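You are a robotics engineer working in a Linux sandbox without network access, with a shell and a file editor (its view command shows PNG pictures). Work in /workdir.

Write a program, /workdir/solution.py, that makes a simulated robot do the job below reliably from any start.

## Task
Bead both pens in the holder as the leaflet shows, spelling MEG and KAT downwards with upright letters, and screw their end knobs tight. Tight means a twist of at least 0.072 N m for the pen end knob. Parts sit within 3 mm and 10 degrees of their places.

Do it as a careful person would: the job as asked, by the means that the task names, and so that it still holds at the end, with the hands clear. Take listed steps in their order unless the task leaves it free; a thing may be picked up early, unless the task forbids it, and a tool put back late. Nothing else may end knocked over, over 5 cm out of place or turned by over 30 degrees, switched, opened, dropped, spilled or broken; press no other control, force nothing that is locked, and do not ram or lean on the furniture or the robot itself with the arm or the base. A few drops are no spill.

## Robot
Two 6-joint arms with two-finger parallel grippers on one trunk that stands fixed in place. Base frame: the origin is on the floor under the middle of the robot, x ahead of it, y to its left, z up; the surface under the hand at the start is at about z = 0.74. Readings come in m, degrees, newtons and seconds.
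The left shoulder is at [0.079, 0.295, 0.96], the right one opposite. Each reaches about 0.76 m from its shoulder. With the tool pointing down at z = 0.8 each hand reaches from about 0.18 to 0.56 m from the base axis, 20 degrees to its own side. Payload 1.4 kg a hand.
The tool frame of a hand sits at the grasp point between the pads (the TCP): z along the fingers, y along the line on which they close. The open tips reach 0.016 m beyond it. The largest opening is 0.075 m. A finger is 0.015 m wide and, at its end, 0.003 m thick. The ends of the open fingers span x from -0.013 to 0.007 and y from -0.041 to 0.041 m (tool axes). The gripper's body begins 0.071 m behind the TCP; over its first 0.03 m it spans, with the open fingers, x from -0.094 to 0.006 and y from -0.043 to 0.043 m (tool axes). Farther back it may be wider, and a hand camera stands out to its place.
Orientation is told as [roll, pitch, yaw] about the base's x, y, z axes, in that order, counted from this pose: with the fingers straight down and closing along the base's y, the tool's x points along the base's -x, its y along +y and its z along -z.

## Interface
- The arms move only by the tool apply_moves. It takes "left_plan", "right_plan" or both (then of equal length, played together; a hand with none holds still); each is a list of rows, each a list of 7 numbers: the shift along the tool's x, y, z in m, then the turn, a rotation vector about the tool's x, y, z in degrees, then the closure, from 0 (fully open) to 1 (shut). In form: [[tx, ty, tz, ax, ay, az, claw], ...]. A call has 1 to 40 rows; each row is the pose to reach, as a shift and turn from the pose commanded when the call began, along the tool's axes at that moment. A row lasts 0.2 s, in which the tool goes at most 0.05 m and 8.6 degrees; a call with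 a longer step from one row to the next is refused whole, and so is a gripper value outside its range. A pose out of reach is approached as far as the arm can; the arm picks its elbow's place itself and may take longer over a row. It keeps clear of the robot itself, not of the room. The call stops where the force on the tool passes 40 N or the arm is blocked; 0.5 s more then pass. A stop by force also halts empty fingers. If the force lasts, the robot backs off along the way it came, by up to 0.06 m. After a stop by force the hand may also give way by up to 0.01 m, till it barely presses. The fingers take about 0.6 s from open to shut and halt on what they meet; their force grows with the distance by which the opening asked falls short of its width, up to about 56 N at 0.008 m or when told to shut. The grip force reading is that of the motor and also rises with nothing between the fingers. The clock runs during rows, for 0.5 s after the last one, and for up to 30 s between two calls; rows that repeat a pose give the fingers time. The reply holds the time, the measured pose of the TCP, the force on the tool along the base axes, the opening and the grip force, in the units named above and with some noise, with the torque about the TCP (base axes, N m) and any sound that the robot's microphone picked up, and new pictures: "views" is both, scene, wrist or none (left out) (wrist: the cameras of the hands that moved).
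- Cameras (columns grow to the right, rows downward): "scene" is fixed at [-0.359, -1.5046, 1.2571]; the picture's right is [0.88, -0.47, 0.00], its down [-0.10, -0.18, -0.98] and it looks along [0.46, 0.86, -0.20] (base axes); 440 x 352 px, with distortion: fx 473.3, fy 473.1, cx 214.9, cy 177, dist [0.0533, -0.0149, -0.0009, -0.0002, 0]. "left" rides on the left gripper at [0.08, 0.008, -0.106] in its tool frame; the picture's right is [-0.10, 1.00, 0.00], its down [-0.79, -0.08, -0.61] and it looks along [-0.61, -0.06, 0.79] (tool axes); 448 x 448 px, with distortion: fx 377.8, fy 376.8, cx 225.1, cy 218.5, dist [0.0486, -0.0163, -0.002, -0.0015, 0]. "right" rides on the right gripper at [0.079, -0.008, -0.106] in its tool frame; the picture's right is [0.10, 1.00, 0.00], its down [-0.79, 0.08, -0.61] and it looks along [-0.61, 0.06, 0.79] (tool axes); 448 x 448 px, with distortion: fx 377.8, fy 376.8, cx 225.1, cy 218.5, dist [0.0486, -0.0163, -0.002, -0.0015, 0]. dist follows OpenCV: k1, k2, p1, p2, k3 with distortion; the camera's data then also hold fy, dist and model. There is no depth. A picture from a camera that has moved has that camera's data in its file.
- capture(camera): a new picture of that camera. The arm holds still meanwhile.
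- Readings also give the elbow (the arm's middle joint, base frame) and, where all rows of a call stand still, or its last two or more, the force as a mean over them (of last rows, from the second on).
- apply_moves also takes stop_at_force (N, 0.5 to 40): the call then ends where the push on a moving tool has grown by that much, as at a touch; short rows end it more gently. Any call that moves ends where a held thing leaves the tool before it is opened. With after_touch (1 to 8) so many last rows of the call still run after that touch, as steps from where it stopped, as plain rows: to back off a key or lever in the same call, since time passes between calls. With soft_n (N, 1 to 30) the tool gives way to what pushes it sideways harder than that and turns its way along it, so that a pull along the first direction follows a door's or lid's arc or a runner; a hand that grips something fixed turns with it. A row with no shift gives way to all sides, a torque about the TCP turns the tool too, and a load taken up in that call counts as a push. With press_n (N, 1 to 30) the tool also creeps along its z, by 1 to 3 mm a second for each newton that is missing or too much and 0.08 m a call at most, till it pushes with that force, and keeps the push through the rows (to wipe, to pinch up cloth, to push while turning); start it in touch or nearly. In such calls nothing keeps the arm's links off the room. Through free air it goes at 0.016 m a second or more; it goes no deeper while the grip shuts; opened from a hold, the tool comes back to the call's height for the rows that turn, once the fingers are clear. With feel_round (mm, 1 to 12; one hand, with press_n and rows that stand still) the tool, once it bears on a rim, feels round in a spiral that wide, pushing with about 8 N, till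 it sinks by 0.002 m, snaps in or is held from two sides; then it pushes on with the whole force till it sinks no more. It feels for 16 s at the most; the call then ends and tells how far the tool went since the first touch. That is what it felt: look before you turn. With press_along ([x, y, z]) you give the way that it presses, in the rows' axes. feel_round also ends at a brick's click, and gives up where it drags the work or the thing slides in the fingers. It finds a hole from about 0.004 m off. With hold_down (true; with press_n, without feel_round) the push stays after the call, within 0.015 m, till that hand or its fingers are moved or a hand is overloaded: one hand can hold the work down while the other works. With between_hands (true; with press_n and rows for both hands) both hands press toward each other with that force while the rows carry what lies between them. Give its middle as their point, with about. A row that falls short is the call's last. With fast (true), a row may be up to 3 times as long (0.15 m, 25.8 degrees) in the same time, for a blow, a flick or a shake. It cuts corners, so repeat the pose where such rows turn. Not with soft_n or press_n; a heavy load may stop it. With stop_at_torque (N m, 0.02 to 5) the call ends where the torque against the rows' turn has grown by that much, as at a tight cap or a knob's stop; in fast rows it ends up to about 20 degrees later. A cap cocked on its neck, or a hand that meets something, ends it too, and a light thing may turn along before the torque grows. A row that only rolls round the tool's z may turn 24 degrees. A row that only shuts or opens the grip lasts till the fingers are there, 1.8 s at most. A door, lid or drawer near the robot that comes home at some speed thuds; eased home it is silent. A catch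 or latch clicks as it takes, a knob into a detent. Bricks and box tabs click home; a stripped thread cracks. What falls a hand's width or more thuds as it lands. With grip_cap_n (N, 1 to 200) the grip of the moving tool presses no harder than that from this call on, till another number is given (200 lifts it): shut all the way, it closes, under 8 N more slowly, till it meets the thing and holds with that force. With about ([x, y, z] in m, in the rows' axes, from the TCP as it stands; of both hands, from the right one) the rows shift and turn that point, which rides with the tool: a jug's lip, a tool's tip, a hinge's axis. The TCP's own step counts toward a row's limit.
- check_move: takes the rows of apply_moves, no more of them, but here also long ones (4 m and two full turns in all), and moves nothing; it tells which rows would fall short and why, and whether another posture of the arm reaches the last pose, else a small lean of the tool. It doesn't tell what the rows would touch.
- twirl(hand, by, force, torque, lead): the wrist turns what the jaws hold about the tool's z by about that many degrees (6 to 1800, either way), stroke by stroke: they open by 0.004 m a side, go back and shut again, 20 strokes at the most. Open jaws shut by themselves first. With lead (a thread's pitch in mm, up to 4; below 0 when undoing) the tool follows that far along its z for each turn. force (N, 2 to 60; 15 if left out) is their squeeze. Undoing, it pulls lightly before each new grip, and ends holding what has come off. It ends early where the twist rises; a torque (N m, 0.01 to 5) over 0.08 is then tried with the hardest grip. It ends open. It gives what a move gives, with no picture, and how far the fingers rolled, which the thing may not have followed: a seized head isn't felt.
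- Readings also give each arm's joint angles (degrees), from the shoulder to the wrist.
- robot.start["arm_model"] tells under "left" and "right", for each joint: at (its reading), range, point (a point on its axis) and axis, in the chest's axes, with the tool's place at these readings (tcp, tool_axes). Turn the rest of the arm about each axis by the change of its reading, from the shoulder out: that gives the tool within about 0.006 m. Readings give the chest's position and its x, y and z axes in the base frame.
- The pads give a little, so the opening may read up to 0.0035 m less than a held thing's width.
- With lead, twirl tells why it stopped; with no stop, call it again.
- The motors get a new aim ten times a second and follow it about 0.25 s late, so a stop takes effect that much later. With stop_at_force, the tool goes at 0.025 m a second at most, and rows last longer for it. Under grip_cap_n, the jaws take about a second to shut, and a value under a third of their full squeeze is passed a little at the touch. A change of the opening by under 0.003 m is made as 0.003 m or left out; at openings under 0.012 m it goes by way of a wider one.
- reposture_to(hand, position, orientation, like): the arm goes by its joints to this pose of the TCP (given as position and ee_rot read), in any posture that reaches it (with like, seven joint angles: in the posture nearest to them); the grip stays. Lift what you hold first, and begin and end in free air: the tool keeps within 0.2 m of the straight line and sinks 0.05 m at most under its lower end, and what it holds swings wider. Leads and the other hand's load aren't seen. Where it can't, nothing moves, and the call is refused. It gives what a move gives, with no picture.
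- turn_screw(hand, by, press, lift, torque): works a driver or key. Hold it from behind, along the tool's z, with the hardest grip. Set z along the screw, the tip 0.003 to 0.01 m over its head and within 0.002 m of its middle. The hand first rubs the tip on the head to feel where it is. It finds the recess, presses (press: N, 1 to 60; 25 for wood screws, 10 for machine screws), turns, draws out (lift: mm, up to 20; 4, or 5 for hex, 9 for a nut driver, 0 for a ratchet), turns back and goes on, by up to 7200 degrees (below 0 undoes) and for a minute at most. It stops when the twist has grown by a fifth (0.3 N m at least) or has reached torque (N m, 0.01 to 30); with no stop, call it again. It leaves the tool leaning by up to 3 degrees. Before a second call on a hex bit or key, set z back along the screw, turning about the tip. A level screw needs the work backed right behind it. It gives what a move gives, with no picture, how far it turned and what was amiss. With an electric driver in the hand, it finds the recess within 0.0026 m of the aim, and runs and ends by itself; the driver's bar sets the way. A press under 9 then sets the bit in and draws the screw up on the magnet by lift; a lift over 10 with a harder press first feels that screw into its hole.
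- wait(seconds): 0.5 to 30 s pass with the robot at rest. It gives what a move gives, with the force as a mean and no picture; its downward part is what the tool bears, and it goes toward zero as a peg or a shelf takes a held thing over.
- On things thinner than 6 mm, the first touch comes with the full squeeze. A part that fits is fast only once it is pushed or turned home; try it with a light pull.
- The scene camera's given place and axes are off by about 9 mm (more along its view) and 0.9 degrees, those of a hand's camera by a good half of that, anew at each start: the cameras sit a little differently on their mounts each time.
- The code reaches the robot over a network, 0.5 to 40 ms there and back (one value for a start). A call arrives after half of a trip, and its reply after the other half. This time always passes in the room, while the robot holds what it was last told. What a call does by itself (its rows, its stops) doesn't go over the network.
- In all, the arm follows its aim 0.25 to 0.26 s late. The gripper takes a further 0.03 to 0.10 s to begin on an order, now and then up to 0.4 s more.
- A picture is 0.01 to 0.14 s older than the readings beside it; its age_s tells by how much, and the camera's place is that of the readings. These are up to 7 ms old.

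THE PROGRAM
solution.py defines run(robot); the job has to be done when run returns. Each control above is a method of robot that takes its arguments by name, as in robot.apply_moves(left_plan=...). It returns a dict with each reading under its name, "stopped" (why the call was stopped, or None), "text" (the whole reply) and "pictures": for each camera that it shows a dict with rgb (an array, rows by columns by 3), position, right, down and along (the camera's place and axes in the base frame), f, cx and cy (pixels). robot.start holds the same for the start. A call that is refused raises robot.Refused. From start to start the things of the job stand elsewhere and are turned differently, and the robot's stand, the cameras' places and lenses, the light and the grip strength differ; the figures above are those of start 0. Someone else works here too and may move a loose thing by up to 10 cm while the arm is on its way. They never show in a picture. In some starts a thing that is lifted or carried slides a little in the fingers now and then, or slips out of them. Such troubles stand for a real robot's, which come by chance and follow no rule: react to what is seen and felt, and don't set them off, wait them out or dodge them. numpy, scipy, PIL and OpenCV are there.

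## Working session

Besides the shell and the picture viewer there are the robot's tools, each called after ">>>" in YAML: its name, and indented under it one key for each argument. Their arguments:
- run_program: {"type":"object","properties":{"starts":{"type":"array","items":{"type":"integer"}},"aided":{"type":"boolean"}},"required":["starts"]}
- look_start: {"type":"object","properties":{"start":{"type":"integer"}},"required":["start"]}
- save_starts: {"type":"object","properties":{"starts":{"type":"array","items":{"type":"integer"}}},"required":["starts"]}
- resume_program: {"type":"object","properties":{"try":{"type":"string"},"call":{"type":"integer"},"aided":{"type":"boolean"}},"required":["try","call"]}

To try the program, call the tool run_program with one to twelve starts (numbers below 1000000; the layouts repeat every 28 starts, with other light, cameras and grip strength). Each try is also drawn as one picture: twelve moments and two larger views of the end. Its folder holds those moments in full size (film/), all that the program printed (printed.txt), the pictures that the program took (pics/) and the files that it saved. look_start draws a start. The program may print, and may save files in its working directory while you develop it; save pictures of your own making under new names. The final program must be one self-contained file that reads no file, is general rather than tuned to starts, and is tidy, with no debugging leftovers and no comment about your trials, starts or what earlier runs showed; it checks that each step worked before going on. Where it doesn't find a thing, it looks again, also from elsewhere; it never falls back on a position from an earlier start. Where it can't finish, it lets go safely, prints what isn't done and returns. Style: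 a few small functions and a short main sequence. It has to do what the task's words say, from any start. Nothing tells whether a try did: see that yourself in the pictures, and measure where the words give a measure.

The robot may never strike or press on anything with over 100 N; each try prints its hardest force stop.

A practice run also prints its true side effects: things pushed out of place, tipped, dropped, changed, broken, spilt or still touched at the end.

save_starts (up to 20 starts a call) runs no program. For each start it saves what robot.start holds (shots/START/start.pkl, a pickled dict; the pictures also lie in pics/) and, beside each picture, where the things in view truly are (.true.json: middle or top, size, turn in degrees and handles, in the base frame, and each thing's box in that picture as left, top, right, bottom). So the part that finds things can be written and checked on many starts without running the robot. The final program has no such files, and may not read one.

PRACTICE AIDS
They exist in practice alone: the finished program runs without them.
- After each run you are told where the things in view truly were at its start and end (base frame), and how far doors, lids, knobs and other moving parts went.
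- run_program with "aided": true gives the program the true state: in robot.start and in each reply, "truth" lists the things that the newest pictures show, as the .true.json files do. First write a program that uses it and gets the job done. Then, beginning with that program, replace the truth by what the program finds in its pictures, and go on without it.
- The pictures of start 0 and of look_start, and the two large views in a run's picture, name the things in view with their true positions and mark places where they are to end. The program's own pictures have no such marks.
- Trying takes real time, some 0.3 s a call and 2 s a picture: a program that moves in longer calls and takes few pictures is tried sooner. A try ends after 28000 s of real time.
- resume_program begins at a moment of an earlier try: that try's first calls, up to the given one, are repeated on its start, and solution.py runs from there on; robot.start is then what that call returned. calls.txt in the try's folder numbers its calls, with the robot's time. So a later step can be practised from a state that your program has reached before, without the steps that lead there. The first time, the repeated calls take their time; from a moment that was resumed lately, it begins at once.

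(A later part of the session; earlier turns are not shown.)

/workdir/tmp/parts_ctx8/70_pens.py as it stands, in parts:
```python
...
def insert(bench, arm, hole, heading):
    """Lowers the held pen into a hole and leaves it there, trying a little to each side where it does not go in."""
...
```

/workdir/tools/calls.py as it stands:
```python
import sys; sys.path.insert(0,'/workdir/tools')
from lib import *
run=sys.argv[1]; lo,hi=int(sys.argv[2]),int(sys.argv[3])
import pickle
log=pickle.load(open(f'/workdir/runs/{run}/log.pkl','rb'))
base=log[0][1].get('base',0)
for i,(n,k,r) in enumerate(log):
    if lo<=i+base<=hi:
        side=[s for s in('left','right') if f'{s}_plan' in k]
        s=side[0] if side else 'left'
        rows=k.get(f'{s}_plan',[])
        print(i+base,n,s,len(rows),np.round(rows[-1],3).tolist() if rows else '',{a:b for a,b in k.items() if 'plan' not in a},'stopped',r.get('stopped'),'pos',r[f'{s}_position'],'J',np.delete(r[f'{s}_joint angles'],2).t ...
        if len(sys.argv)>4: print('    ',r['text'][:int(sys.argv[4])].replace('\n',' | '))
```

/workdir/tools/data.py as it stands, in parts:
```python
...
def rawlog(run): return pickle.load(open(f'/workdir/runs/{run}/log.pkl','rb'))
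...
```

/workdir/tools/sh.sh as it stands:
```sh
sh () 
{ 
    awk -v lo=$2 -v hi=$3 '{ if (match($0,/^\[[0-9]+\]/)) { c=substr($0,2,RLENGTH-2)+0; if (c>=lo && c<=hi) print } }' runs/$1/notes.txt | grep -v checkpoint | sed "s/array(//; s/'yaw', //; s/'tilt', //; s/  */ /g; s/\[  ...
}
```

```bash
cd /workdir; for s in 112 87 116 85 122 103 121 95; do echo == $s; grep "\] sits\|MISSED" runs/029_start$s/notes.txt | sed "s/array(//; s/  */ /g; s/'//g" | awk '{ if ($2=="MISSED") printf "MISS%s ", $1; else if ($3!="white" && $3!="black") { match($0,/yaw, [-0-9.]+/); y=substr($0,RSTART+5,RLENGTH-5)+0; y=(y+405)%90-45; printf "%s %d; ", $3, y } }'; echo; grep "twist 0 " runs/029_start$s/notes.txt | sed "s/'//g; s/0\.[0-9]*, //g" | cut -c1-150; done
```

```text
== 112
green 7; blue 7; yellow 8; purple 7; red 7; orange 7; MISS[1010] MISS[1031] MISS[1044] 
[731] twist 0 0.039 [(pi, -90.0), (wh, -23.0), (gr, 7.0), (ye, 98.0), (re, -83.0), (wh, 111.0), (pe, 130.0)]
[1072] twist 0 0.024 [(te, -90.0), (bl, -141.0), (bl, -179.0), (pu, -86.0), (or, 94.0), (bl, 165.0)]
[1150] twist 0 0.012 [(te, -90.0), (bl, -141.0), (bl, -179.0), (pu, -86.0), (or, 94.0), (bl, 165.0), (pe, 127.0)]
== 87
green 7; blue 7; yellow 6; purple 7; red 8; orange -11; orange 8; 
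[804] twist 0 0.014 [(pi, -90.0), (wh, 174.0), (gr, 7.0), (ye, 97.0), (re, 8.0), (wh, 35.0), (pe, -97.0)]
[1062] twist 0 0.02 [(te, -90.0), (bl, -82.0), (bl, 98.0), (pu, -172.0), (or, -82.0), (bl, -111.0)]
[1126] twist 0 0.024 [(te, -90.0), (bl, -83.0), (bl, 97.0), (pu, -173.0), (or, -83.0), (bl, -113.0), (pe, 167.0)]
== 116
green 7; blue 7; yellow 7; MISS[444] MISS[464] purple 7; red 7; MISS[615] orange 10; 
[811] twist 0 0.011 [(pi, -90.0), (wh, -39.0), (gr, -84.0), (ye, 6.0), (re, 97.0), (wh, 67.0), (pe, 70.0)]
[1066] twist 0 0.031 [(te, -90.0), (bl, 130.0), (bl, 6.0), (pu, -84.0), (or, 101.0), (bl, -28.0), (pe, 85.0)]
[1229] twist 0 0.015 [(te, -90.0), (bl, 125.0), (bl, 1.0), (pu, -89.0), (or, 96.0), (bl, -30.0), (pe, 51.0)]
== 85
green 7; blue 7; yellow 7; purple 8; red 7; orange 7; MISS[646] 
[781] twist 0 0.021 [(pi, -90.0), (wh, 29.0), (gr, -83.0), (ye, 97.0), (re, -173.0), (wh, -78.0), (pe, 41.0)]
[1052] twist 0 0.029 [(te, -149.0), (bl, -49.0), (bl, 98.0), (pu, 8.0), (or, -82.0), (bl, -114.0), (pe, 108.0)]
== 122
green 7; MISS[278] blue 0; yellow 7; purple 14; red 6; orange -26; orange -27; MISS[717] MISS[910] MISS[1201] 
[977] twist 0 0.04 [(pi, -90.0), (wh, 122.0), (gr, 6.0), (ye, -84.0), (re, 96.0), (wh, -68.0), (pe, 116.0)]
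[1272] twist 0 0.036 [(te, -150.0), (bl, 12.0), (bl, -83.0), (pu, -165.0), (or, 64.0), (bl, 33.0), (pe, 175.0)]
== 103
green 7; blue 6; MISS[352] yellow 6; purple 7; MISS[466] red 6; orange 6; 
[801] twist 0 0.032 [(pi, -30.0), (wh, -133.0), (gr, 180.0), (ye, 96.0), (re, 96.0), (wh, -105.0), (pe, 87.0)]
[1185] twist 0 0.029 [(te, -30.0), (bl, 178.0), (bl, -84.0), (pu, 7.0), (or, -175.0), (bl, 161.0), (pe, 146.0)]
== 121

== 95
green 7; MISS[310] MISS[339] MISS[376] blue 40; blue 7; yellow 2; MISS[517] MISS[553] MISS[585] purple -35; purple 7; red 7; orange 8; 
```

```bash
cd /workdir; source tools/sh.sh; grep -n "STEP\|TROUBLE\|GIVING" runs/029_start121/notes.txt | cut -c1-120 | head -24; sh 029_start121 195 262 | grep -v "rod \|fingers" | cut -c1-170 | head -50
```

```text
37:[95] STEP the teal pen into the holder
57:[124] STEP the pink pen into the holder
76:[155] STEP the white bead onto the pink pen
136:[228] STEP the black bead onto the teal pen
146:[236] TROUBLE the left arm was held up on its way
149:[238] TROUBLE the left arm was held up on its way
152:[240] TROUBLE the left arm was held up on its way
155:[242] TROUBLE the left arm was held up on its way
158:[244] TROUBLE the left arm was held up on its way
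161:[246] TROUBLE the left arm was held up on its way
162:[246] GIVING UP Traceback (most recent call last):
[195] examine white -> white [0.6456 0.2719 0.7472] [-2.3 -0.6 0.4] up 1.0 0.56 true ([-6., -5., -0.]), -142.0, 1, 0, 0)
[195] grasp left white 0.2 h/t/r/twist/lean [-9. 35. 0. 0. 35.]
[197] pick white [0.4 0.9 0.3] 0.6 0.56
[201] at [-0.2 0.7 -0.2] [-3.5, 0.9, 0.8]
[202] shut 9 0.0163 6.1
[203] shut 200 0.0151 53.6
[205] hold white [2. -0. 10.5] moved [0.2 -0. 0.6 -0. 3.3 0. ] 0.51 0.0151 true ([-7., -6., -1.]), -141.0, 0, 0, 3)
[206] views right [(98, 60, 1.3)]
[208] hold white [1.9 -0.1 10.7] moved [-0.1 -0.1 0.1 0. 1.7 0. ] 0.46 0.0151 true ([-4., -4., 1.]), -86.0, 56, 2, 2)
[209] way [0.6 -0.4 -16.7] misfit 0 true ([0., -1., -16.]), -86.0, 2, 0)
[216] hold white [1.8 -0.1 10.8] moved [-0.1 -0. 0.1 0. 1. 0. ] 0.48 0.0151 true ([-5., -4., 1.]), -86.0, 55, 4, 1)
[217] way [-0. 0.2 -4.1] misfit 0 true ([0., 0., -3.]), -86.0, 4, 0)
[218] lower [0.3 0.7 0.8] [-2.2, 0.3, 0.4] False
[219] hold white [1.8 -0.1 10.7] moved [-0. 0. -0.1 -0. 1.1 0. ] 0.39 0.0151 true ([-5., -4., 1.]), -86.0, 55, 5, 1)
[220] way [0.6 -0.1 14.4] misfit 0 true ([0., 0., 14.]), -86.0, 5, 0)
[222] lower [0.2 -1.2 -0.3] [-2.4, 1.0, 2.4] False
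[224] views left [(-12, 45, 1.0), (48, 50, 1.0)]
[228] sits white [0.5 0.3 -0.9] 0.52 piece 0.54 bare -0.12 true ([-6., -5., 2.]), -86.0, 43, 1, 1)
[228] STEP the black bead onto the teal pen
[229] grasp left black 4.5 h/t/r/twist/lean [-81. 45. 0. 0. 45.]
[229] grasp right black inf h/t/r/twist/lean [9. -40. 0. 0. -40.]
[229] views left [(-83, 45, 1.0), (57, 10, 1.0), (97, 40, 1.7)]
[229] travel left [0.449 0.375 0.791] gap 1
[235] examine black -> black [0.4523 0.3514 0.7458] [0.5 0.9 0.5] up 1.0 0.68 true ([-6., -5., 1.]), -62.0, 13, 0, 0)
[235] grasp left black 3.3 h/t/r/twist/lean [-87. 45. 0. 0. 45.]
[235] travel left [0.452 0.357 0.77 ] gap -18
[236] TROUBLE the left arm was held up on its way
[236] travel left [0.21 0.31 1.07] gap -12
[237] travel left [0.21 0.31 1.07] gap -13
[238] TROUBLE the left arm was held up on its way
[238] travel left [0.21 0.31 1.07] gap -13
[239] travel left [0.21 0.31 1.07] gap -13
[240] TROUBLE the left arm was held up on its way
[240] travel left [0.21 0.31 1.07] gap -13
[241] travel left [0.21 0.31 1.07] gap -14
[242] TROUBLE the left arm was held up on its way
[242] travel left [0.21 0.31 1.07] gap -14
[243] travel left [0.21 0.31 1.07] gap -14
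[244] TROUBLE the left arm was held up on its way
[244] travel left [0.21 0.31 1.07] gap -14
[245] travel left [0.21 0.31 1.07] gap -14
[246] TROUBLE the left arm was held up on its way
[246] GIVING UP Traceback (most recent call last):
[246] travel left [0.21 0.31 1.07] gap -14
[247] travel left [0.21 0.31 1.07] gap -14
[248] travel left [0.21 0.31 1.07] gap -14
[249] travel left [0.21 0.31 1.07] gap -14
[250] travel left [0.21 0.31 1.07] gap -14
[251] travel left [0.21 0.31 1.07] gap -14
[252] travel left [0.21 0.31 1.07] gap -14
```

View /workdir/runs/029_start121/film.png

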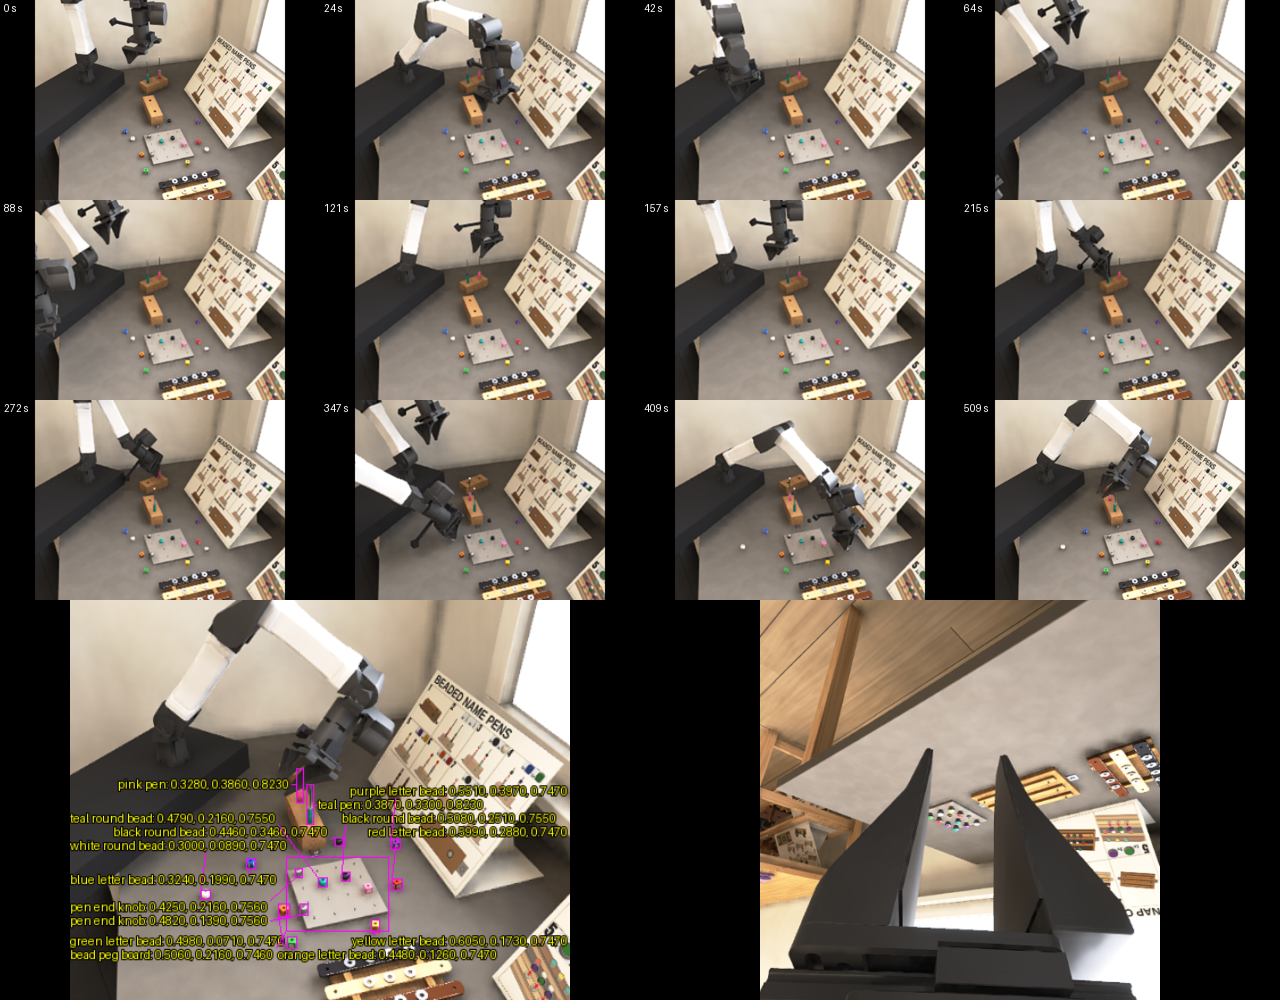

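```bash
cd /workdir; cat tools/lib.py | head -60; cat parts/20_kin.py; python tools/calls.py 029_start121 229 238 200
```

```text
import sys,pickle,glob,json,os,numpy as np,cv2
sys.path.insert(0,'/workdir/tools')
from mont import mont
from plot import scat
np.set_printoptions(precision=4,suppress=True,linewidth=220)
def loadlog(run):
    L=pickle.load(open(f'/workdir/runs/{run}/log.pkl','rb'))
    for n,k,r in L:
        for p in r.get('pictures',{}).values():
            if isinstance(p['rgb'],bytes): p['rgb']=cv2.imdecode(np.frombuffer(p['rgb'],np.uint8),1)
    return L
def source():
    return ''.join(open(f).read() for f in sorted(glob.glob('/workdir/parts/*.py')))
def use(g):
    open('/workdir/tmp/src.py','w').write(source())
    exec(compile(source(),'/workdir/tmp/src.py','exec'),g)
    g.setdefault('note',lambda *a:None); g.setdefault('checkpoint',lambda *a:None); [g.setdefault(k,lambda *a:None) for k in ('true_offset','true_way','true_things')]
def flip(im): return np.ascontiguousarray(im[::-1,::-1])
class FakeRobot:
    def __init__(s,start): s.start=start
def survey_of(run,g):
    """arms, shots, truth of a recorded run"""
    L=loadlog(run);rb=FakeRobot(L[0][2]);arms=[g['Arm'](rb,'left'),g['Arm'](rb,'right')];shots=[];truth={}
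    for n,k,r in L:
        for t in r.get('truth',[]): truth[(t['name'],tuple(np.round(t['centre'],2)))]=t
        if n=='start': continue
        for a in arms:
            if a.name in r.get('pictures',{}): a.reading=r;shots.append(g['Shot'](a,r['pictures'][a.name]))
    return arms,shots,list(truth.values())
S12=[0,3,4,7,9,10,11,19,22,24,25,26]
N12=[1,5,6,8,12,13,14,15,16,17,18,20]
def runof(s): return f'010_start{s}' if s in S12 else f'011_start{s}'
def drawparts(im,sh,parts,frame,g,col=(255,0,0),sc=1):
    for part in parts:
        hull=cv2.convexHull(((sh.pixels(g['carry'](frame,part))+.5)*sc-.5).astype(np.float32))
        cv2.polylines(im,[np.round(hull*16).astype(np.int32)],True,col,1,cv2.LINE_AA,4)
def shape_of(t,g):
    n=t['name']
    return g['CUBE'] if 'letter' in n else g['ROUND'] if 'round' in n else g['KNOB'] if 'knob' in n else None
def savecal(s,arms,shots,truth):
    for a in arms: a.robot=a.reading=None
    for x in shots:
        for k in ('lab','slopes','clear'): x.__dict__.pop(k,None)
    pickle.dump((arms,shots,truth),open(f'/workdir/tmp/cal_{s}.pkl','wb'))
def loadcal(s): return pickle.load(open(f'/workdir/tmp/cal_{s}.pkl','rb'))
def rigid(A,B):
    from scipy.spatial.transform import Rotation
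    a,b=A.mean(0),B.mean(0);R=Rotation.align_vectors(B-b,A-a)[0]
    return R,b-a,(R.apply(A-a)+b-B)
def goldshots(s,g):
    """survey shots with cameras anchored on the truth"""
    arms,shots,truth=survey_of(runof(s),g);G=pickle.load(open(f'/workdir/tmp/goldC_{s}.pkl','rb'))
    for a,m in zip(arms,G[4]): a.mount=m
    for x,c in zip(shots,G[0]): x.tool=c@np.linalg.inv(x.arm.mount)
    return arms,shots,truth
def loadck(run,n,g):
    import types
    m=types.ModuleType('sol');m.__dict__.update(g);sys.modules['sol']=m
    class U(pickle.Unpickler):
        def persistent_load(s,i): return None
# ---------------------------------------------------------------- the arms

SHOULDER, UPPER_ARM, FOREARM, WRIST = 0.02 * X, 0.264 * Z, 0.245 * X + 0.06 * Z, -0.074 * Z
HAND = np.array([-0.044, 0, -0.1663])
JOINT_AXES = (Z, Y, Y, Y, X, Z)
JOINT_RANGE = np.array([[-140, -86, -62, -176.5, -85, -115], [140, 116, 83, -3.5, 85, 115]]) * DEG


def links(base, joints):
    """The frames of the six joints and of the tool, for one posture or many."""
    offsets = (base, SHOULDER, UPPER_ARM, FOREARM, WRIST, 0 * Z)
    frames = [np.eye(4)]
    for offset, axis, angle in zip(offsets, JOINT_AXES, np.moveaxis(joints, -1, 0)):
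        frames.append(frames[-1] @ pose(offset, turn(axis, angle)))
    return frames[1:] + [frames[-1] @ pose(HAND, DOWN)]


def posture(base, tool):
    """The joint angles, elbow up, for one tool pose or many; the elbow is just past its range where a pose is too far."""
    axes = tool[..., :3, :3] @ DOWN
    wrist = tool[..., :3, 3] - axes @ HAND - base
    swing = np.arctan2(wrist[..., 1], wrist[..., 0])
    pitch, side, roll = Rotation.from_matrix(turn(Z, -swing) @ axes).as_euler("YXZ").T
    out = np.hypot(wrist[..., 0], wrist[..., 1]) - SHOULDER[0] - WRIST[2] * np.sin(pitch)
    up = wrist[..., 2] - WRIST[2] * np.cos(pitch)
    upper, fore = UPPER_ARM[2], np.linalg.norm(FOREARM)
    cosine = (out ** 2 + up ** 2 - upper ** 2 - fore ** 2) / (2 * upper * fore)
    bend = np.arccos(np.clip(cosine, -1, np.cos(8 * DEG)))
    shoulder = np.arctan2(out, up) - np.arctan2(fore * np.sin(bend), upper + fore * np.cos(bend))
    elbow = bend - np.arctan2(FOREARM[0], FOREARM[2])
    return np.stack([swing, shoulder, elbow, pitch - shoulder - elbow, side, roll], -1)


229 apply_moves left 13 [-0.066, 0.033, -0.201, 29.566, 23.614, 37.711, 0.4] {} stopped None pos [0.2114, 0.3029, 1.0685] J [-4.3, -31.5, 106.2, 83.5, 86.2, -3.3] F [0.3, 0.1, -1.8] w 0.045
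     t: 462.5 | left_position: [0.2114, 0.3029, 1.0685] | left_ee_rot: [-2.5, -22.0, 0.8] | left_force: [0.3, 0.1, -1.8] | left_moment: [0.0, -0.04, 0.06] | left_grip_width: 0.045 | left_grasp_force: 0.0 | left_joint an
230 apply_moves left 17 [-0.116, 0.077, 0.336, 46.878, -17.556, 67.012, 0.4] {} stopped None pos [0.4456, 0.3671, 0.7985] J [-22.9, 47.7, 85.6, 64.8, 45.2, -110.9] F [-3.0, -2.6, 2.1] w 0.045
     t: 467.9 | left_position: [0.4456, 0.3671, 0.7985] | left_ee_rot: [-4.3, -47.4, -78.6] | left_force: [-3.0, -2.6, 2.1] | left_moment: [-0.05, 0.09, 0.01] | left_grip_width: 0.045 | left_grasp_force: 0.0 | left_join
231 apply_moves left 1 [0.0, 0.0, 0.0, 0.0, 0.0, 0.0, 0.4] {'views': 'wrist'} stopped None pos [0.4456, 0.3669, 0.7987] J [-22.9, 47.7, 85.6, 64.8, 45.2, -110.9] F [-1.0, -1.6, 0.3] w 0.045
     t: 468.6 | left_position: [0.4456, 0.3669, 0.7987] | left_ee_rot: [-4.3, -47.4, -78.6] | left_force: [-1.0, -1.6, 0.3] | left_mean force: [-0.81, -1.05, 1.14] | left_moment: [0.03, 0.02, 0.02] | left_grip_width: 
232 apply_moves left 29 [-0.012, 0.0, 0.013, -65.052, 15.793, -124.451, 0.4] {} stopped None pos [0.4465, 0.3478, 0.7999] J [-9.8, 37.9, 95.4, 42.7, 94.7, 47.4] F [0.0, -0.7, 2.4] w 0.045
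     t: 475.1 | left_position: [0.4465, 0.3478, 0.7999] | left_ee_rot: [0.2, -6.1, 57.4] | left_force: [0.0, -0.7, 2.4] | left_moment: [-0.03, 0.04, -0.03] | left_grip_width: 0.045 | left_grasp_force: 0.1 | left_joint a
233 apply_moves left 1 [0.0, 0.0, 0.0, 0.0, 0.0, 0.0, 0.4] {'views': 'wrist'} stopped None pos [0.4465, 0.3478, 0.7998] J [-9.8, 37.9, 95.4, 42.7, 94.7, 47.4] F [0.5, -0.8, 1.3] w 0.045
     t: 475.8 | left_position: [0.4465, 0.3478, 0.7998] | left_ee_rot: [0.2, -6.1, 57.4] | left_force: [0.5, -0.8, 1.3] | left_mean force: [-0.02, 0.14, 1.7] | left_moment: [-0.06, 0.01, -0.03] | left_grip_width: 0.04
234 apply_moves left 15 [0.032, -0.025, -0.023, -18.65, -29.726, -37.074, 0.4] {} stopped None pos [0.4508, 0.3075, 0.8193] J [8.3, 44.4, 83.0, 68.9, 125.8, 111.0] F [1.2, -0.6, 1.2] w 0.045
     t: 479.5 | left_position: [0.4508, 0.3075, 0.8193] | left_ee_rot: [4.5, -38.7, 95.8] | left_force: [1.2, -0.6, 1.2] | left_moment: [0.06, 0.0, 0.06] | left_grip_width: 0.045 | left_grasp_force: 0.0 | left_joint ang
235 apply_moves left 1 [0.0, 0.0, 0.0, 0.0, 0.0, 0.0, 0.4] {'views': 'wrist'} stopped None pos [0.4508, 0.3074, 0.8193] J [8.3, 44.4, 83.0, 68.9, 125.8, 111.0] F [0.5, 0.2, 1.5] w 0.045
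     t: 480.2 | left_position: [0.4508, 0.3074, 0.8193] | left_ee_rot: [4.5, -38.7, 95.8] | left_force: [0.5, 0.2, 1.5] | left_mean force: [0.24, 0.22, 0.82] | left_moment: [-0.02, 0.04, 0.03] | left_grip_width: 0.045
236 apply_moves left 36 [-0.007, -0.006, 0.06, -119.881, 0.879, -128.076, 0.627] {} stopped stopped in row 30 (left hand): the force on the tool passed its limit at 48 N (the readings are from after the stop); the commanded pose is now the measured one pos [0.3589, 0.2794, 0.9072] J [-14.3, 40.1, 84.4, 91.7, 42.9, -67.7] F [4.4, 1.8, -0.7] w 0.0248
     t: 488.7 | left_position: [0.3589, 0.2794, 0.9072] | left_ee_rot: [-54.5, -18.8, -27.4] | left_force: [4.4, 1.8, -0.7] | left_moment: [-0.08, 0.07, 0.05] | left_grip_width: 0.0248 | left_grasp_force: 0.1 | left_joi
237 apply_moves left 14 [0.082, -0.19, -0.079, -60.565, -15.895, -22.62, 0.627] {} stopped None pos [0.3598, 0.2822, 0.9041] J [-14.3, 40.0, 84.4, 90.9, 43.9, -68.3] F [2.8, 0.6, 2.9] w 0.0272
     t: 490.1 | left_position: [0.3598, 0.2822, 0.9041] | left_ee_rot: [-53.1, -19.4, -28.8] | left_force: [2.8, 0.6, 2.9] | left_moment: [0.15, -0.06, 0.09] | left_grip_width: 0.0272 | left_grasp_force: 0.1 | left_join
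238 apply_moves left 14 [0.077, -0.194, -0.08, -59.735, -15.663, -24.235, 0.627] {} stopped None pos [0.3598, 0.2822, 0.9041] J [-14.3, 40.0, 84.4, 90.9, 43.9, -68.4] F [3.4, 0.5, 2.6] w 0.0272
     t: 491.0 | left_position: [0.3598, 0.2822, 0.9041] | left_ee_rot: [-53.1, -19.4, -28.9] | left_force: [3.4, 0.5, 2.6] | left_moment: [0.16, -0.09, 0.05] | left_grip_width: 0.0272 | left_grasp_force: 0.0 | left_join
```

```bash
cd /workdir; cat > tmp/q.py <<'E'
import sys; sys.path.insert(0,'tools')
from data import rawlog
L=rawlog(sys.argv[1])
for c in map(int,sys.argv[2:]):
    n,k,r=L[c]; t=r['text']; print(c, [l[:330] for l in t.split('\n') if not l.startswith(('left_','right_','t:','chest'))]); print(k.get('left_plan',k.get('right_plan'))[:2])
E
python tmp/q.py 029_start121 236 237 238; sed -n 60,90p tools/lib.py; grep -n "def resting" -A8 parts/58_survey.py
```

```text
236 ["left joints allow a turn about the tool's z of: [0.0, 0.0]", 'stops so far: 1, the hardest at 48 N', 'stopped in row 30 (left hand): the force on the tool passed its limit at 48 N (the readings are from after the stop); the commanded pose is now the measured one']
[[-0.011968274681379398, 0.0005843554885855418, -0.015041599950715523, 0.015159167128748768, -0.0016976206340909474, -0.013312087166169525, 0.6266666666666667], [-0.010466889830440085, 0.00829683786810359, -0.013634998877247506, -1.406510319658995, 2.5724114801191145, 6.602932567032797, 0.6266666666666667]]
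237 ['left hand out of reach, approached as far as the arm can: row 1 (row 1: joint 4 at its end (1 is at the shoulder); short by 0.014 m and 3.0 degrees)', "left joints allow a turn about the tool's z of: [0.0, 0.0]", 'stops so far: 1, the hardest at 48 N']
[[0.0008503000753987133, -0.01247550226512556, -0.007145888617310137, -2.70341078868726, 1.5677154808930516, -0.8675714701894078, 0.6266666666666667], [0.0032089934047978552, -0.031831410561163564, -0.017586577571124362, -7.245909961023114, 3.586003265797182, -2.3584232188942216, 0.6266666666666667]]
238 ['left hand out of reach, approached as far as the arm can: row 1 (row 1: joint 4 at its end (1 is at the shoulder); short by 0.013 m and 3.0 degrees)', "left joints allow a turn about the tool's z of: [0.0, 0.0]", 'stops so far: 1, the hardest at 48 N']
[[0.0004210477042158045, -0.011901630492937187, -0.007130586105375203, -2.539323574269506, 1.4703345819031177, -0.9149190541182279, 0.6266666666666667], [0.002115275096949032, -0.031392808484374646, -0.01807648588405142, -7.009904252132433, 3.465390695993276, -2.547443825693064, 0.6266666666666667]]
        def persistent_load(s,i): return None
    return U(open(f'/workdir/runs/{run}/ck_{n:04d}.pkl','rb')).load()
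def crop(sh,pt,r=40,sc=4,draw=(),g=None):
    u,v=np.round(sh.pixels(pt[None])[0]).astype(int)
    im=cv2.resize(sh.rgb,None,fx=sc,fy=sc,interpolation=cv2.INTER_CUBIC)
    for (parts,frame),col in zip(draw,((0,255,0),(255,0,255),(0,255,255),(255,255,0))): drawparts(im,sh,parts,frame,g,col,sc)
    im=cv2.copyMakeBorder(im,r*sc,r*sc,r*sc,r*sc,0);u=np.clip(u,0,447);v=np.clip(v,0,447)
    return flip(im[v*sc:(v+2*r)*sc,u*sc:(u+2*r)*sc])
def cks(run,tag):
    return [int(l[1:l.index(']')]) for l in open(f'/workdir/runs/{run}/notes.txt') if l.strip().endswith('checkpoint '+tag)]
def ideal_bench(L,g,pens_in=True):
    """a bench built from the true places of a layout, with ideal arms"""
    T=pickle.load(open('/workdir/tmp/truths.pkl','rb'))[L];H=pickle.load(open('/workdir/tmp/holders.pkl','rb'))
    pose,turn,Z,Y,DEG=(g[k] for k in 'pose turn Z Y DEG'.split())
    b=g['Bench'](FakeRobot(pickle.load(open(f'/workdir/shots/{L}/start.pkl','rb'))))
    get=lambda n:[t for t in T if n in t['name']]
    if L==9: b.holder=pose((.357,.385,.786),turn(Z,45*DEG))
    else:
        hx,hy=H[L][0][:2,3] if L in H else (.505,.05)
        b.holder=pose((hx+.003,round(hy/.05)*.05,.786))
    r=get('pen rack');r=r[0] if r else dict(centre=[.52,.19,.76],yaw=-90)
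    b.rack=pose((*r['centre'][:2],.78),turn(Z,(r['yaw']+90)*DEG))
    r=get('peg board');r=r[0] if r else dict(centre=g['carry'](b.holder,np.array([[.015,-.2,0]]))[0],yaw=-90)
    b.board=pose((*r['centre'][:2],.748),turn(Z,(r['yaw']+90)*DEG))
    for t in T:
        if _shape_of(t,g) is None: continue
        n='knob' if 'knob' in t['name'] else t['name'].split()[0]
        b.pieces.append(g['Piece'](n,pose(t['centre'],turn(Z,t['yaw']*DEG)@turn(Y,(90 if t['tilt']>20 else 0)*DEG)),1.5))
    for k,n in enumerate(('pink','teal')):
        b.pens[n]=g['Pen'](n,pose(g['carry'](b.holder,g['SOCKETS'])[k]-.04*Z,b.holder[:3,:3]) if pens_in else pose(g['carry'](b.rack,g['RACK_HOLES'])[k]-.034*Z,b.rack[:3,:3]))
    for a in b.arms:
11:def resting(arm):
12-    return pose((0.21, 0.31 * arm.side, 1.07), aim(0, 25 * DEG))
13-
14-
15-def sweep(arm, swing):
16-    """Shots of the table from well above the things, with the pattern swung about the arm's shoulder."""
17-    shots, swung = [], pose(arm.base, turn(Z, swing)) @ pose(-arm.base)
18-    for x, y, z, heading, tilt, roll, arm.claw in SURVEY:
19-        arm.glide(swung @ pose((x, y * arm.side, z), aim(heading * arm.side * DEG, tilt * DEG, roll * arm.side * DEG)))
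```

```bash
cd /workdir; source tools/sh.sh; grep -n "TROUBLE\|GIVING" runs/029_start95/notes.txt | cut -c1-120 | head -24; n=$(grep -n "STEP the white" runs/029_start95/notes.txt | tail -1 | cut -d: -f1); tail -n +$n runs/029_start95/notes.txt | grep -v "checkpoint\|^ \|views\|read " | sed "s/array(//; s/'yaw', //; s/'tilt', //; s/  */ /g; s/\[ /[/g" | cut -c1-190 | head -30; sh 029_start122 479 524 | grep -v "views\|read " | cut -c1-180
```

```text
344:[377] TROUBLE the blue piece does not go onto the teal pen
558:[586] TROUBLE the purple piece does not go onto the teal pen
744:[789] TROUBLE a move was refused (row 1 steps farther than a row can; nothing moved)
760:[817] TROUBLE the white piece is not in the fingers
828:[933] TROUBLE a move was refused (row 1 steps farther than a row can; nothing moved)
894:[1069] TROUBLE a move was refused (row 1 steps farther than a row can; nothing moved)
908:[1092] TROUBLE a move was refused (row 1 steps farther than a row can; nothing moved)
987:[1211] TROUBLE a move was refused (row 1 steps farther than a row can; nothing moved)
988:[1211] GIVING UP Traceback (most recent call last):
[773] STEP the white bead onto the pink pen
[774] grasp left white inf h/t/r/twist/lean [-2. -40. 0. 0. -40.]
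[774] grasp right white 25.2 h/t/r/twist/lean [38. 65. 60. 0. 47.]
[780] examine white -> white [0.7517 -0.0515 0.7472] [-5.5 -1.7 -0.1] up 1.0 0.57 true ([6., 6., -0.]), 16.0, -2, 0, 0)
[780] grasp right white 22.3 h/t/r/twist/lean [8. 60. -60. 0. 41.]
[780] draw white 0.5 h/t/r [10. 63. 60.] [-69. -40. 0.]
[787] over [1.1 -1.4 -1.5] [('wh', 0.74, 16.0)]
[788] pressed [3.6 1. -3.6] [-7.3, -3.4, 4.4]
[789] TROUBLE a move was refused (row 1 steps farther than a row can; nothing moved)
[791] travel right [0.21 -0.31 1.07] gap -6
[797] sits white [1.4 -1.3 -0.4] 0.51 piece -0.02 bare 0.3 true ([3., 5., -54.]), 53.0, 1, 1, 1)
[798] grasp left white inf h/t/r/twist/lean [-2. -40. 0. 0. -40.]
[798] grasp right white 22.3 h/t/r/twist/lean [8. 60. -60. 0. 41.]
[804] hole white 0.1 1.75 85
[804] examine white -> white [0.7532 -0.0539 0.7481] [1.5 -2.4 0.9] up 0.1 0.65 true ([4., 5., -0.]), -62.0, 29, 90, 85)
[804] grasp right white 20.2 h/t/r/twist/lean [19. 65. 60. 0. -25.]
[806] pick white [0.5 -1.2 -2. ] 0.66 0.65
[813] at [1.5 0.3 3.3] [6.9, 3.6, 1.5]
[814] shut 9 0.0007 0.1
[815] shut 200 0.0007 0.1
[817] TROUBLE the white piece is not in the fingers
[824] sits white [1.2 -2.1 -0.5] 0.52 piece 0.0 bare 0.47 true ([2., 6., -53.]), 53.0, -2, 1, 1)
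[825] grasp left knob 0.5 h/t/r/twist/lean [-69. 40. 0. 0. 40.]
[825] grasp right knob 6.5 h/t/r/twist/lean [81. 30. 0. 0. 30.]
[831] hole white -0.35 -0.22 85
[831] examine knob -> knob [0.4868 0.0415 0.7481] [-1.6 0.1 0.8] up 1.0 0.5 true ([5., 4., -0.]), 13.0, 7, 0, 0)
[831] grasp left black 8.7 h/t/r/twist/lean [-5. 45. 15. 0. 44.]
[831] grasp right black 37.0 h/t/r/twist/lean [75. 60. 60. 0. 41.]
[837] examine black -> black [0.6742 0.0214 0.7452] [-1.4 -0.7 -0.9] up 1.0 0.66 true ([2., 6., 2.]), -32.0, 0, 0, 0)
[837] grasp left knob 0.1 h/t/r/twist/lean [-48. 40. 0. 0. 40.]
[479] grasp left orange inf h/t/r/twist/lean [65. -40. 0. 0. -40.]
[479] grasp right orange 28.5 h/t/r/twist/lean [25. 60. 60. 41. -49.]
[485] examine orange -> orange [0.7786 -0.1806 0.7449] [1.6 1.7 -1.2] up 1.0 0.81 true ([-1., 2., 2.]), 65.0, -25, 0, 0)
[485] grasp right orange 30.6 h/t/r/twist/lean [25. 65. 60. 38. -43.]
[485] draw orange 0.7 h/t/r [20. 63. 60.] [-69. -40. 0.]
[490] over [-3.1 0.7 -2.1] [('or', 0.74, 65.0)]
[491] pressed [2.5 -0.7 -0.6] [-14.1, -1.8, 4.2]
[492] TROUBLE a move was refused (row 1 steps farther than a row can; nothing moved)
[494] travel right [0.21 -0.31 1.07] gap 2
[500] sits orange [1.1 -3. -2.1] 0.42 piece 0.11 bare 0.43 true ([210., -238., -123.]), 64.0, 5, 0, 2)
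[501] grasp left orange inf h/t/r/twist/lean [-25. -40. 0. 0. -40.]
[501] grasp right orange 30.6 h/t/r/twist/lean [25. 65. 60. 38. -43.]
[507] examine orange -> orange [0.7662 -0.1849 0.7452] [-12.4 -4.3 0.2] up 1.0 0.82 true ([-0., 2., 2.]), 64.0, -26, 0, 0)
[507] grasp right orange 28.0 h/t/r/twist/lean [-6. 60. -60. 41. 131.]
[507] draw orange 0.4 h/t/r [20. 60. 60.] [-57. -57. 0.]
[513] over [-3.4 1. -1.8] [('or', 0.74, 64.0)]
[514] pressed [3.5 0.4 -1.3] [-5.3, -1.9, 3.2]
[517] drawn [-46. -56.7 -5.7] [4.2, 2.1, 6.9] [('or', 0.74, 61.0)]
[524] grasp left orange inf h/t/r/twist/lean [-26. -40. 0. 0. -40.]
[524] grasp right orange 7.9 h/t/r/twist/lean [-6. 45. 0. 20. 45.]
```

```bash
cd /workdir; python tools/calls.py 029_start95 781 792 0 | cut -c1-260; python tmp/q.py 029_start95 788 789 | cut -c1-500; python tools/calls.py 029_start122 488 493 0 | cut -c1-260;  python tools/calls.py 029_start122 513 517 0 | cut -c1-260
```

```text
781 apply_moves right 19 [-0.019, 0.01, 0.134, 22.669, 15.794, -45.392, 0.4] {} stopped None pos [0.7447, -0.0472, 0.7959] J [21.2, 80.9, 41.1, -5.3, 80.8, -63.6] F [-13.2, -5.3, 4.8] w 0.0451
     
782 apply_moves right 1 [0.0, 0.0, 0.0, 0.0, 0.0, 0.0, 0.4] {'views': 'wrist'} stopped None pos [0.7449, -0.0471, 0.7962] J [21.3, 80.9, 41.0, -5.3, 80.8, -63.6] F [-6.0, -1.0, 1.8] w 0.0451
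     
783 apply_moves right 1 [0.0, 0.0, 0.0, 0.0, 0.0, 0.0, 1.0] {} stopped None pos [0.7448, -0.0477, 0.7954] J [21.2, 80.8, 41.2, -5.4, 80.8, -63.6] F [3.1, 1.1, -0.5] w 0.0
     
784 apply_moves right 4 [0.012, 0.015, 0.011, 0.282, 0.213, -0.013, 1.0] {} stopped None pos [0.7478, -0.0484, 0.776] J [21.1, 85.0, 37.7, -6.4, 81.2, -63.6] F [6.6, 3.7, -2.4] w 0.0
     
785 apply_moves right 1 [0.001, 0.001, 0.0, -0.25, 0.008, -0.009, 1.0] {} stopped None pos [0.7479, -0.05, 0.7746] J [21.0, 85.1, 37.6, -6.4, 81.2, -63.6] F [-2.9, -1.1, 1.8] w 0.0
     
786 apply_moves right 1 [-0.0, 0.001, 0.0, -0.185, -0.114, -0.008, 1.0] {} stopped None pos [0.7473, -0.0484, 0.7734] J [21.1, 85.3, 37.2, -5.8, 81.0, -63.9] F [-8.8, -2.8, 2.7] w 0.0
     
787 apply_moves right 1 [0.0, 0.0, 0.0, 0.0, 0.0, 0.0, 1.0] {'views': 'wrist'} stopped None pos [0.7474, -0.0485, 0.7736] J [21.1, 85.3, 37.2, -5.9, 81.0, -63.9] F [-5.4, -1.3, 2.4] w 0.0
     
788 apply_moves right 4 [0.0, 0.0, 0.0, 0.0, 0.0, 0.0, 1.0] {'press_n': 2, 'press_along': [0.4390466074245979, 0.770044359080122, 0.46289281865010057]} stopped None pos [0.7507, -0.0482, 0.7686] J [21.1, 87.3, 35.3, -7.2, 81.0, -63.8] F [-7.3, -3.4, 4.4] w 0.0
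     
789 apply_moves right 32 [0.006, 0.012, -0.027, -0.038, 0.028, -0.008, 1.0] {'press_n': 2, 'press_along': [0.4390466074245979, 0.770044359080122, 0.46289281865010057]} stopped None pos [0.7418, -0.0551, 0.7616] J [20.7, 84.5, 51.8, -29.6, 80.5, -65.4] F [3.0, 
     
790 apply_moves right 1 [0.0, 0.0, 0.0, 0.0, 0.0, 0.0, 0.627] {'grip_cap_n': 200} stopped None pos [0.7461, -0.0557, 0.772] J [20.6, 84.4, 51.7, -31.4, 80.7, -66.0] F [2.4, -0.1, 9.3] w 0.0271
     
791 apply_moves right 1 [0.0, 0.0, 0.0, -0.008, 0.005, 0.002, 0.627] {} stopped None pos [0.7461, -0.0553, 0.7721] J [20.6, 84.4, 51.4, -30.8, 80.7, -66.0] F [-2.7, -1.2, 10.3] w 0.0271
     
792 apply_moves right 24 [-0.108, -0.103, -0.64, -6.498, 57.829, 79.127, 0.627] {} stopped None pos [0.3641, -0.2883, 1.1138] J [3.3, 6.0, 66.3, 87.7, 89.7, -8.9] F [2.8, 1.0, 1.1] w 0.0281
     
788 ["right joints allow a turn about the tool's z of: [40.0, -50.0]"]
[[0.0, 0.0, 0.0, 0.0, 0.0, 0.0, 1.0], [0.0, 0.0, 0.0, 0.0, 0.0, 0.0, 1.0]]
789 ["right joints allow a turn about the tool's z of: [180.0, -50.0]"]
[[0.00022048815897750262, 0.0004010906863052277, -0.0007157570995872387, -0.009356461031752483, 0.007692668098865676, -0.001323614699633494, 1.0], [0.00038627563887985716, 0.0007146895260705666, -0.001431502313599814, -0.01013655517881634, 0.008242618330078373, -0.00148799131288293, 1.0]]
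488 apply_moves right 1 [0.0, 0.0, 0.0, 0.0, 0.0, 0.0, 1.0] {} stopped None pos [0.7783, -0.1798, 0.7822] J [7.9, 83.3, 37.7, -0.8, 69.2, -73.1] F [-6.4, -1.0, 1.4] w 0.0
     
489 apply_moves right 3 [0.007, 0.018, 0.007, -0.021, 0.325, -0.049, 1.0] {} stopped None pos [0.7737, -0.1797, 0.7629] J [8.0, 84.4, 40.2, -4.4, 69.3, -73.1] F [1.5, 0.2, 0.8] w 0.0
     
490 apply_moves right 1 [0.0, 0.0, 0.0, 0.0, 0.0, 0.0, 1.0] {'views': 'wrist'} stopped None pos [0.7736, -0.1797, 0.7625] J [8.0, 84.4, 40.2, -4.4, 69.3, -73.1] F [0.3, -0.1, 0.7] w 0.0
     
491 apply_moves right 4 [0.0, 0.0, 0.0, 0.0, 0.0, 0.0, 1.0] {'press_n': 2, 'press_along': [0.44525236259496537, 0.7692895566427665, 0.4581963679951837]} stopped None pos [0.7767, -0.1801, 0.7592] J [8.0, 85.9, 38.4, -5.0, 69.3, -73.3] F [-14.1, -1.8, 4.2] w 0.
     
492 apply_moves right 29 [0.006, 0.013, -0.027, -0.019, -0.004, 0.03, 1.0] {'press_n': 2, 'press_along': [0.44525236259496537, 0.7692895566427665, 0.4581963679951837]} stopped None pos [0.7688, -0.1891, 0.7529] J [6.9, 83.6, 53.3, -25.7, 67.4, -75.6] F [5.0, 2
     
493 apply_moves right 1 [0.0, 0.0, 0.0, 0.0, 0.0, 0.0, 0.627] {'grip_cap_n': 200} stopped None pos [0.7727, -0.1916, 0.7632] J [6.9, 83.2, 53.8, -28.1, 68.1, -75.7] F [4.3, 0.6, 7.2] w 0.0272
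     
513 apply_moves right 1 [0.0, 0.0, 0.0, 0.0, 0.0, 0.0, 1.0] {'views': 'wrist'} stopped None pos [0.7612, -0.1834, 0.7618] J [8.1, 80.1, 47.0, -4.2, 70.0, -73.8] F [-4.8, 0.3, 2.2] w 0.0
     
514 apply_moves right 4 [0.0, 0.0, 0.0, 0.0, 0.0, 0.0, 1.0] {'press_n': 2, 'press_along': [0.43545956137251934, 0.7491041865726756, 0.4992172754107604]} stopped None pos [0.7654, -0.1826, 0.7592] J [8.1, 81.7, 45.8, -6.1, 70.1, -73.8] F [-5.3, -1.9, 3.2] w 0.0
     
515 apply_moves right 23 [0.014, 0.01, -0.027, 0.006, -0.015, 0.034, 1.0] {'press_n': 2, 'press_along': [0.43545956137251934, 0.7491041865726756, 0.4992172754107604]} stopped None pos [0.7602, -0.1973, 0.7535] J [6.2, 80.4, 57.4, -23.5, 66.8, -76.4] F [-0.2, 2
     
516 apply_moves right 23 [0.017, 0.015, -0.062, -6.26, 3.253, 4.472, 1.0] {'press_n': 2, 'press_along': [0.43545956137251934, 0.7491041865726756, 0.4992172754107604]} stopped None pos [0.7165, -0.2395, 0.7534] J [2.8, 69.1, 76.7, -25.4, 65.8, -77.3] F [4.2, 2.
     
517 apply_moves right 1 [0.0, 0.0, 0.0, 0.0, 0.0, 0.0, 1.0] {'views': 'wrist'} stopped None pos [0.7164, -0.2396, 0.7531] J [2.8, 69.1, 76.7, -25.4, 65.8, -77.3] F [5.1, 2.2, 7.7] w 0.0
     
```

```bash
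cd /workdir; source tools/sh.sh; sh 029_start95 278 377 | grep -v "views\|read \|grasp\|shut" | sed 's/misfit 0 //; s/moved \[[^]]*\]//; s/ true (/ T/; s/\.\,/,/g' | cut -c1-130 | head -70
```

```text
[281] hold blue [1.4 -0.1 10.9]  0.81 0.0131 T[1, 3, 1.]), 97.0, 7, 4, 4)
[282] fingers [0.3 -0.3 1.8]
[282] left rod [-0.6 -0.7 -1.1] 0.48 piece [0. 0. 0.] 0.81
[282] right rod [1.1 0.2 -1.3] 0.36 piece [-1.1 0.8 0.6] 0.48
[282] way [-1.1 -0.3 -4.8] T[-1, 0, -3.]), 97.0, 4, 0)
[285] hold blue [1.7 -0.1 11.6]  0.66 0.0131 T[-1, 1, 2.]), 96.0, 7, 0, 6)
[286] fingers [0.7 -0.6 0.4]
[286] left rod [-0.4 1. 0.1] 0.54 piece [0. 0. 0.] 0.66
[286] right rod [0.9 0. -1.3] 0.32 piece [-1.2 1. 0.6] 0.53
[286] way [2.3 1.7 -5.3] T[1, 2, -4.]), 96.0, 0, 0)
[290] hold blue [1.1 -0.1 11.3]  0.82 0.0131 T[0, 2, 0.]), 97.0, 7, 6, 6)
[291] fingers [0.3 -0.3 0.9]
[291] left rod [0. 0.4 -0.4] 0.49 piece [0. 0. 0.] 0.82
[291] right rod [0.4 0.1 -1.2] 0.34 piece [-1.1 0.9 -0.3] 0.46
[291] way [-2.5 -1.3 -3.3] T[-2, -1, -1.]), 97.0, 6, 0)
[296] hold blue [1.5 -0.1 12. ]  0.65 0.0131 T[-0, 2, 2.]), 96.0, 7, 0, 6)
[297] fingers [1. -0.8 0.4]
[297] left rod [-0.2 1.3 0.1] 0.53 piece [0. 0. 0.] 0.65
[297] right rod [0.9 0.3 -1.4] 0.32 piece [-1.1 0.9 0.7] 0.56
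[297] way [2.3 1.2 -5.5] T[1, 1, -4.]), 96.0, 0, 0)
[307] lower [8.3 -0.7 15.6] [-3.1, 1.1, 1.9] True
[308] lower [11.2 -2.5 16.3] [-0.1, 0.1, 2.1] True
[309] hold blue [0.9 -0.1 11.6]  0.81 0.0131 T[0, 2, 1.]), 97.0, 7, 10, 10)
[310] fingers [0.3 -0.3 1.8]
[310] left rod [3.5 1.6 0.5] 0.39 piece [0. 0. 0.] 0.81
[310] right rod [0. 0.6 -1.2] 0.28 piece [-1.2 1. -0.2] 0.52
[310] way [-14.4 2.2 -1.9] T[-13, 2, 0.]), 97.0, 10, 0)
[310] MISSED
[314] hold blue [1.4 -0.1 12.2]  0.68 0.0131 T[-1, 2, 3.]), 97.0, 7, 0, 6)
[315] fingers [1.8 -2. 0.9]
[315] left rod [1.1 1.6 -1.1] 0.49 piece [0. 0. 0.] 0.68
[315] right rod [0.6 -0.9 -0. ] 0.33 piece [0.5 -0.6 1.7] 0.5
[315] way [2.6 2.2 -16.6] T[3, 2, -16.]), 97.0, 0, 0)
[318] hold blue [0.9 -0.1 11.9]  0.76 0.0131 T[-0, 3, 0.]), 97.0, 7, 6, 4)
[319] fingers [1.2 -1.3 1.3]
[319] left rod [-2. -0.3 -0.5] 0.48 piece [0. 0. 0.] 0.76
[319] right rod [-0. -1. -0.2] 0.22 piece [-0.9 1.1 0. ] 0.52
[319] way [0.1 -1.8 -3.3] T[0, -2, -2.]), 97.0, 6, 0)
[323] hold blue [1.2 -0.1 12.1]  0.68 0.0131 T[-0, 2, 2.]), 97.0, 7, 2, 3)
[324] fingers [1.7 -2. 0.9]
[324] left rod [-2. 1.2 -0.5] 0.51 piece [0. 0. 0.] 0.68
[324] right rod [-0.2 -0.6 -0.1] 0.25 piece [-0.1 0.1 0.9] 0.52
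[324] way [-0.3 2. -4.7] T[0, 2, -4.]), 97.0, 2, 0)
[328] hold blue [1.1 -0.1 12.4]  0.67 0.0131 T[-0, 4, 1.]), 97.0, 7, 4, 1)
[329] fingers [1.2 -1.3 0.9]
[329] left rod [-3. -1. 0.] 0.51 piece [0. 0. 0.] 0.67
[329] right rod [0.5 -1.1 -0.1] 0.28 piece [-0.4 0.4 1.1] 0.49
[329] way [-1. -1.9 -3.9] T[0, -2, -3.]), 97.0, 4, 0)
[331] hold blue [0.7 -0.1 12. ]  0.79 0.0131 T[0, 4, 0.]), 97.0, 7, 5, 5)
[332] fingers [1.2 -1.3 0.9]
[332] left rod [-2.3 -0.6 -0.4] 0.51 piece [0. 0. 0.] 0.79
[332] right rod [1.4 -0.2 -0.9] 0.29 piece [-1.1 1.2 -0.1] 0.52
[332] way [1.9 0.3 -4.5] T[1, 0, -3.]), 97.0, 5, 0)
[337] lower [-1.2 0.7 -0.3] [0.1, -0.3, 1.6] False
[338] hold blue [0.7 -0.1 11.9]  0.8 0.0131 T[-0, 2, 2.]), 97.0, 7, 1, 0)
[339] fingers [1.7 -2. 0.9]
[339] left rod [1.6 1.4 -2.3] 0.36 piece [0. 0. 0.] 0.8
[339] right rod [-0.2 4. 0.4] 0.18 piece [-0.3 0.3 0.1] 0.55
[339] way [-6.3 -0.1 18.2] T[0, 0, 14.]), 97.0, 1, 0)
[339] MISSED
[343] hold blue [1. -0.1 12.1]  0.71 0.0131 T[-0, 3, 1.]), 97.0, 7, 0, 3)
[344] fingers [0.4 -0.2 0.4]
[344] left rod [1. 0.5 -1. ] 0.42 piece [0. 0. 0.] 0.71
[344] right rod [-0.4 1.3 -1. ] 0.46 piece [-2.9 1.5 1.2] 0.63
[344] way [2.9 1.3 -15.6] T[3, 1, -14.]), 97.0, 0, 0)
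[348] hold blue [0.9 -0.1 12. ]  0.76 0.0131 T[0, 3, 1.]), 97.0, 7, 4, 1)
[349] fingers [0.4 -0.2 0.9]
[349] left rod [-2.3 -0.6 -0.6] 0.5 piece [0. 0. 0.] 0.76
[349] right rod [-0.1 1. -1.3] 0.39 piece [-2.8 1.5 1.2] 0.57
[349] way [0.2 -1.1 -4.9] T[0, -1, -3.]), 97.0, 4, 0)
```

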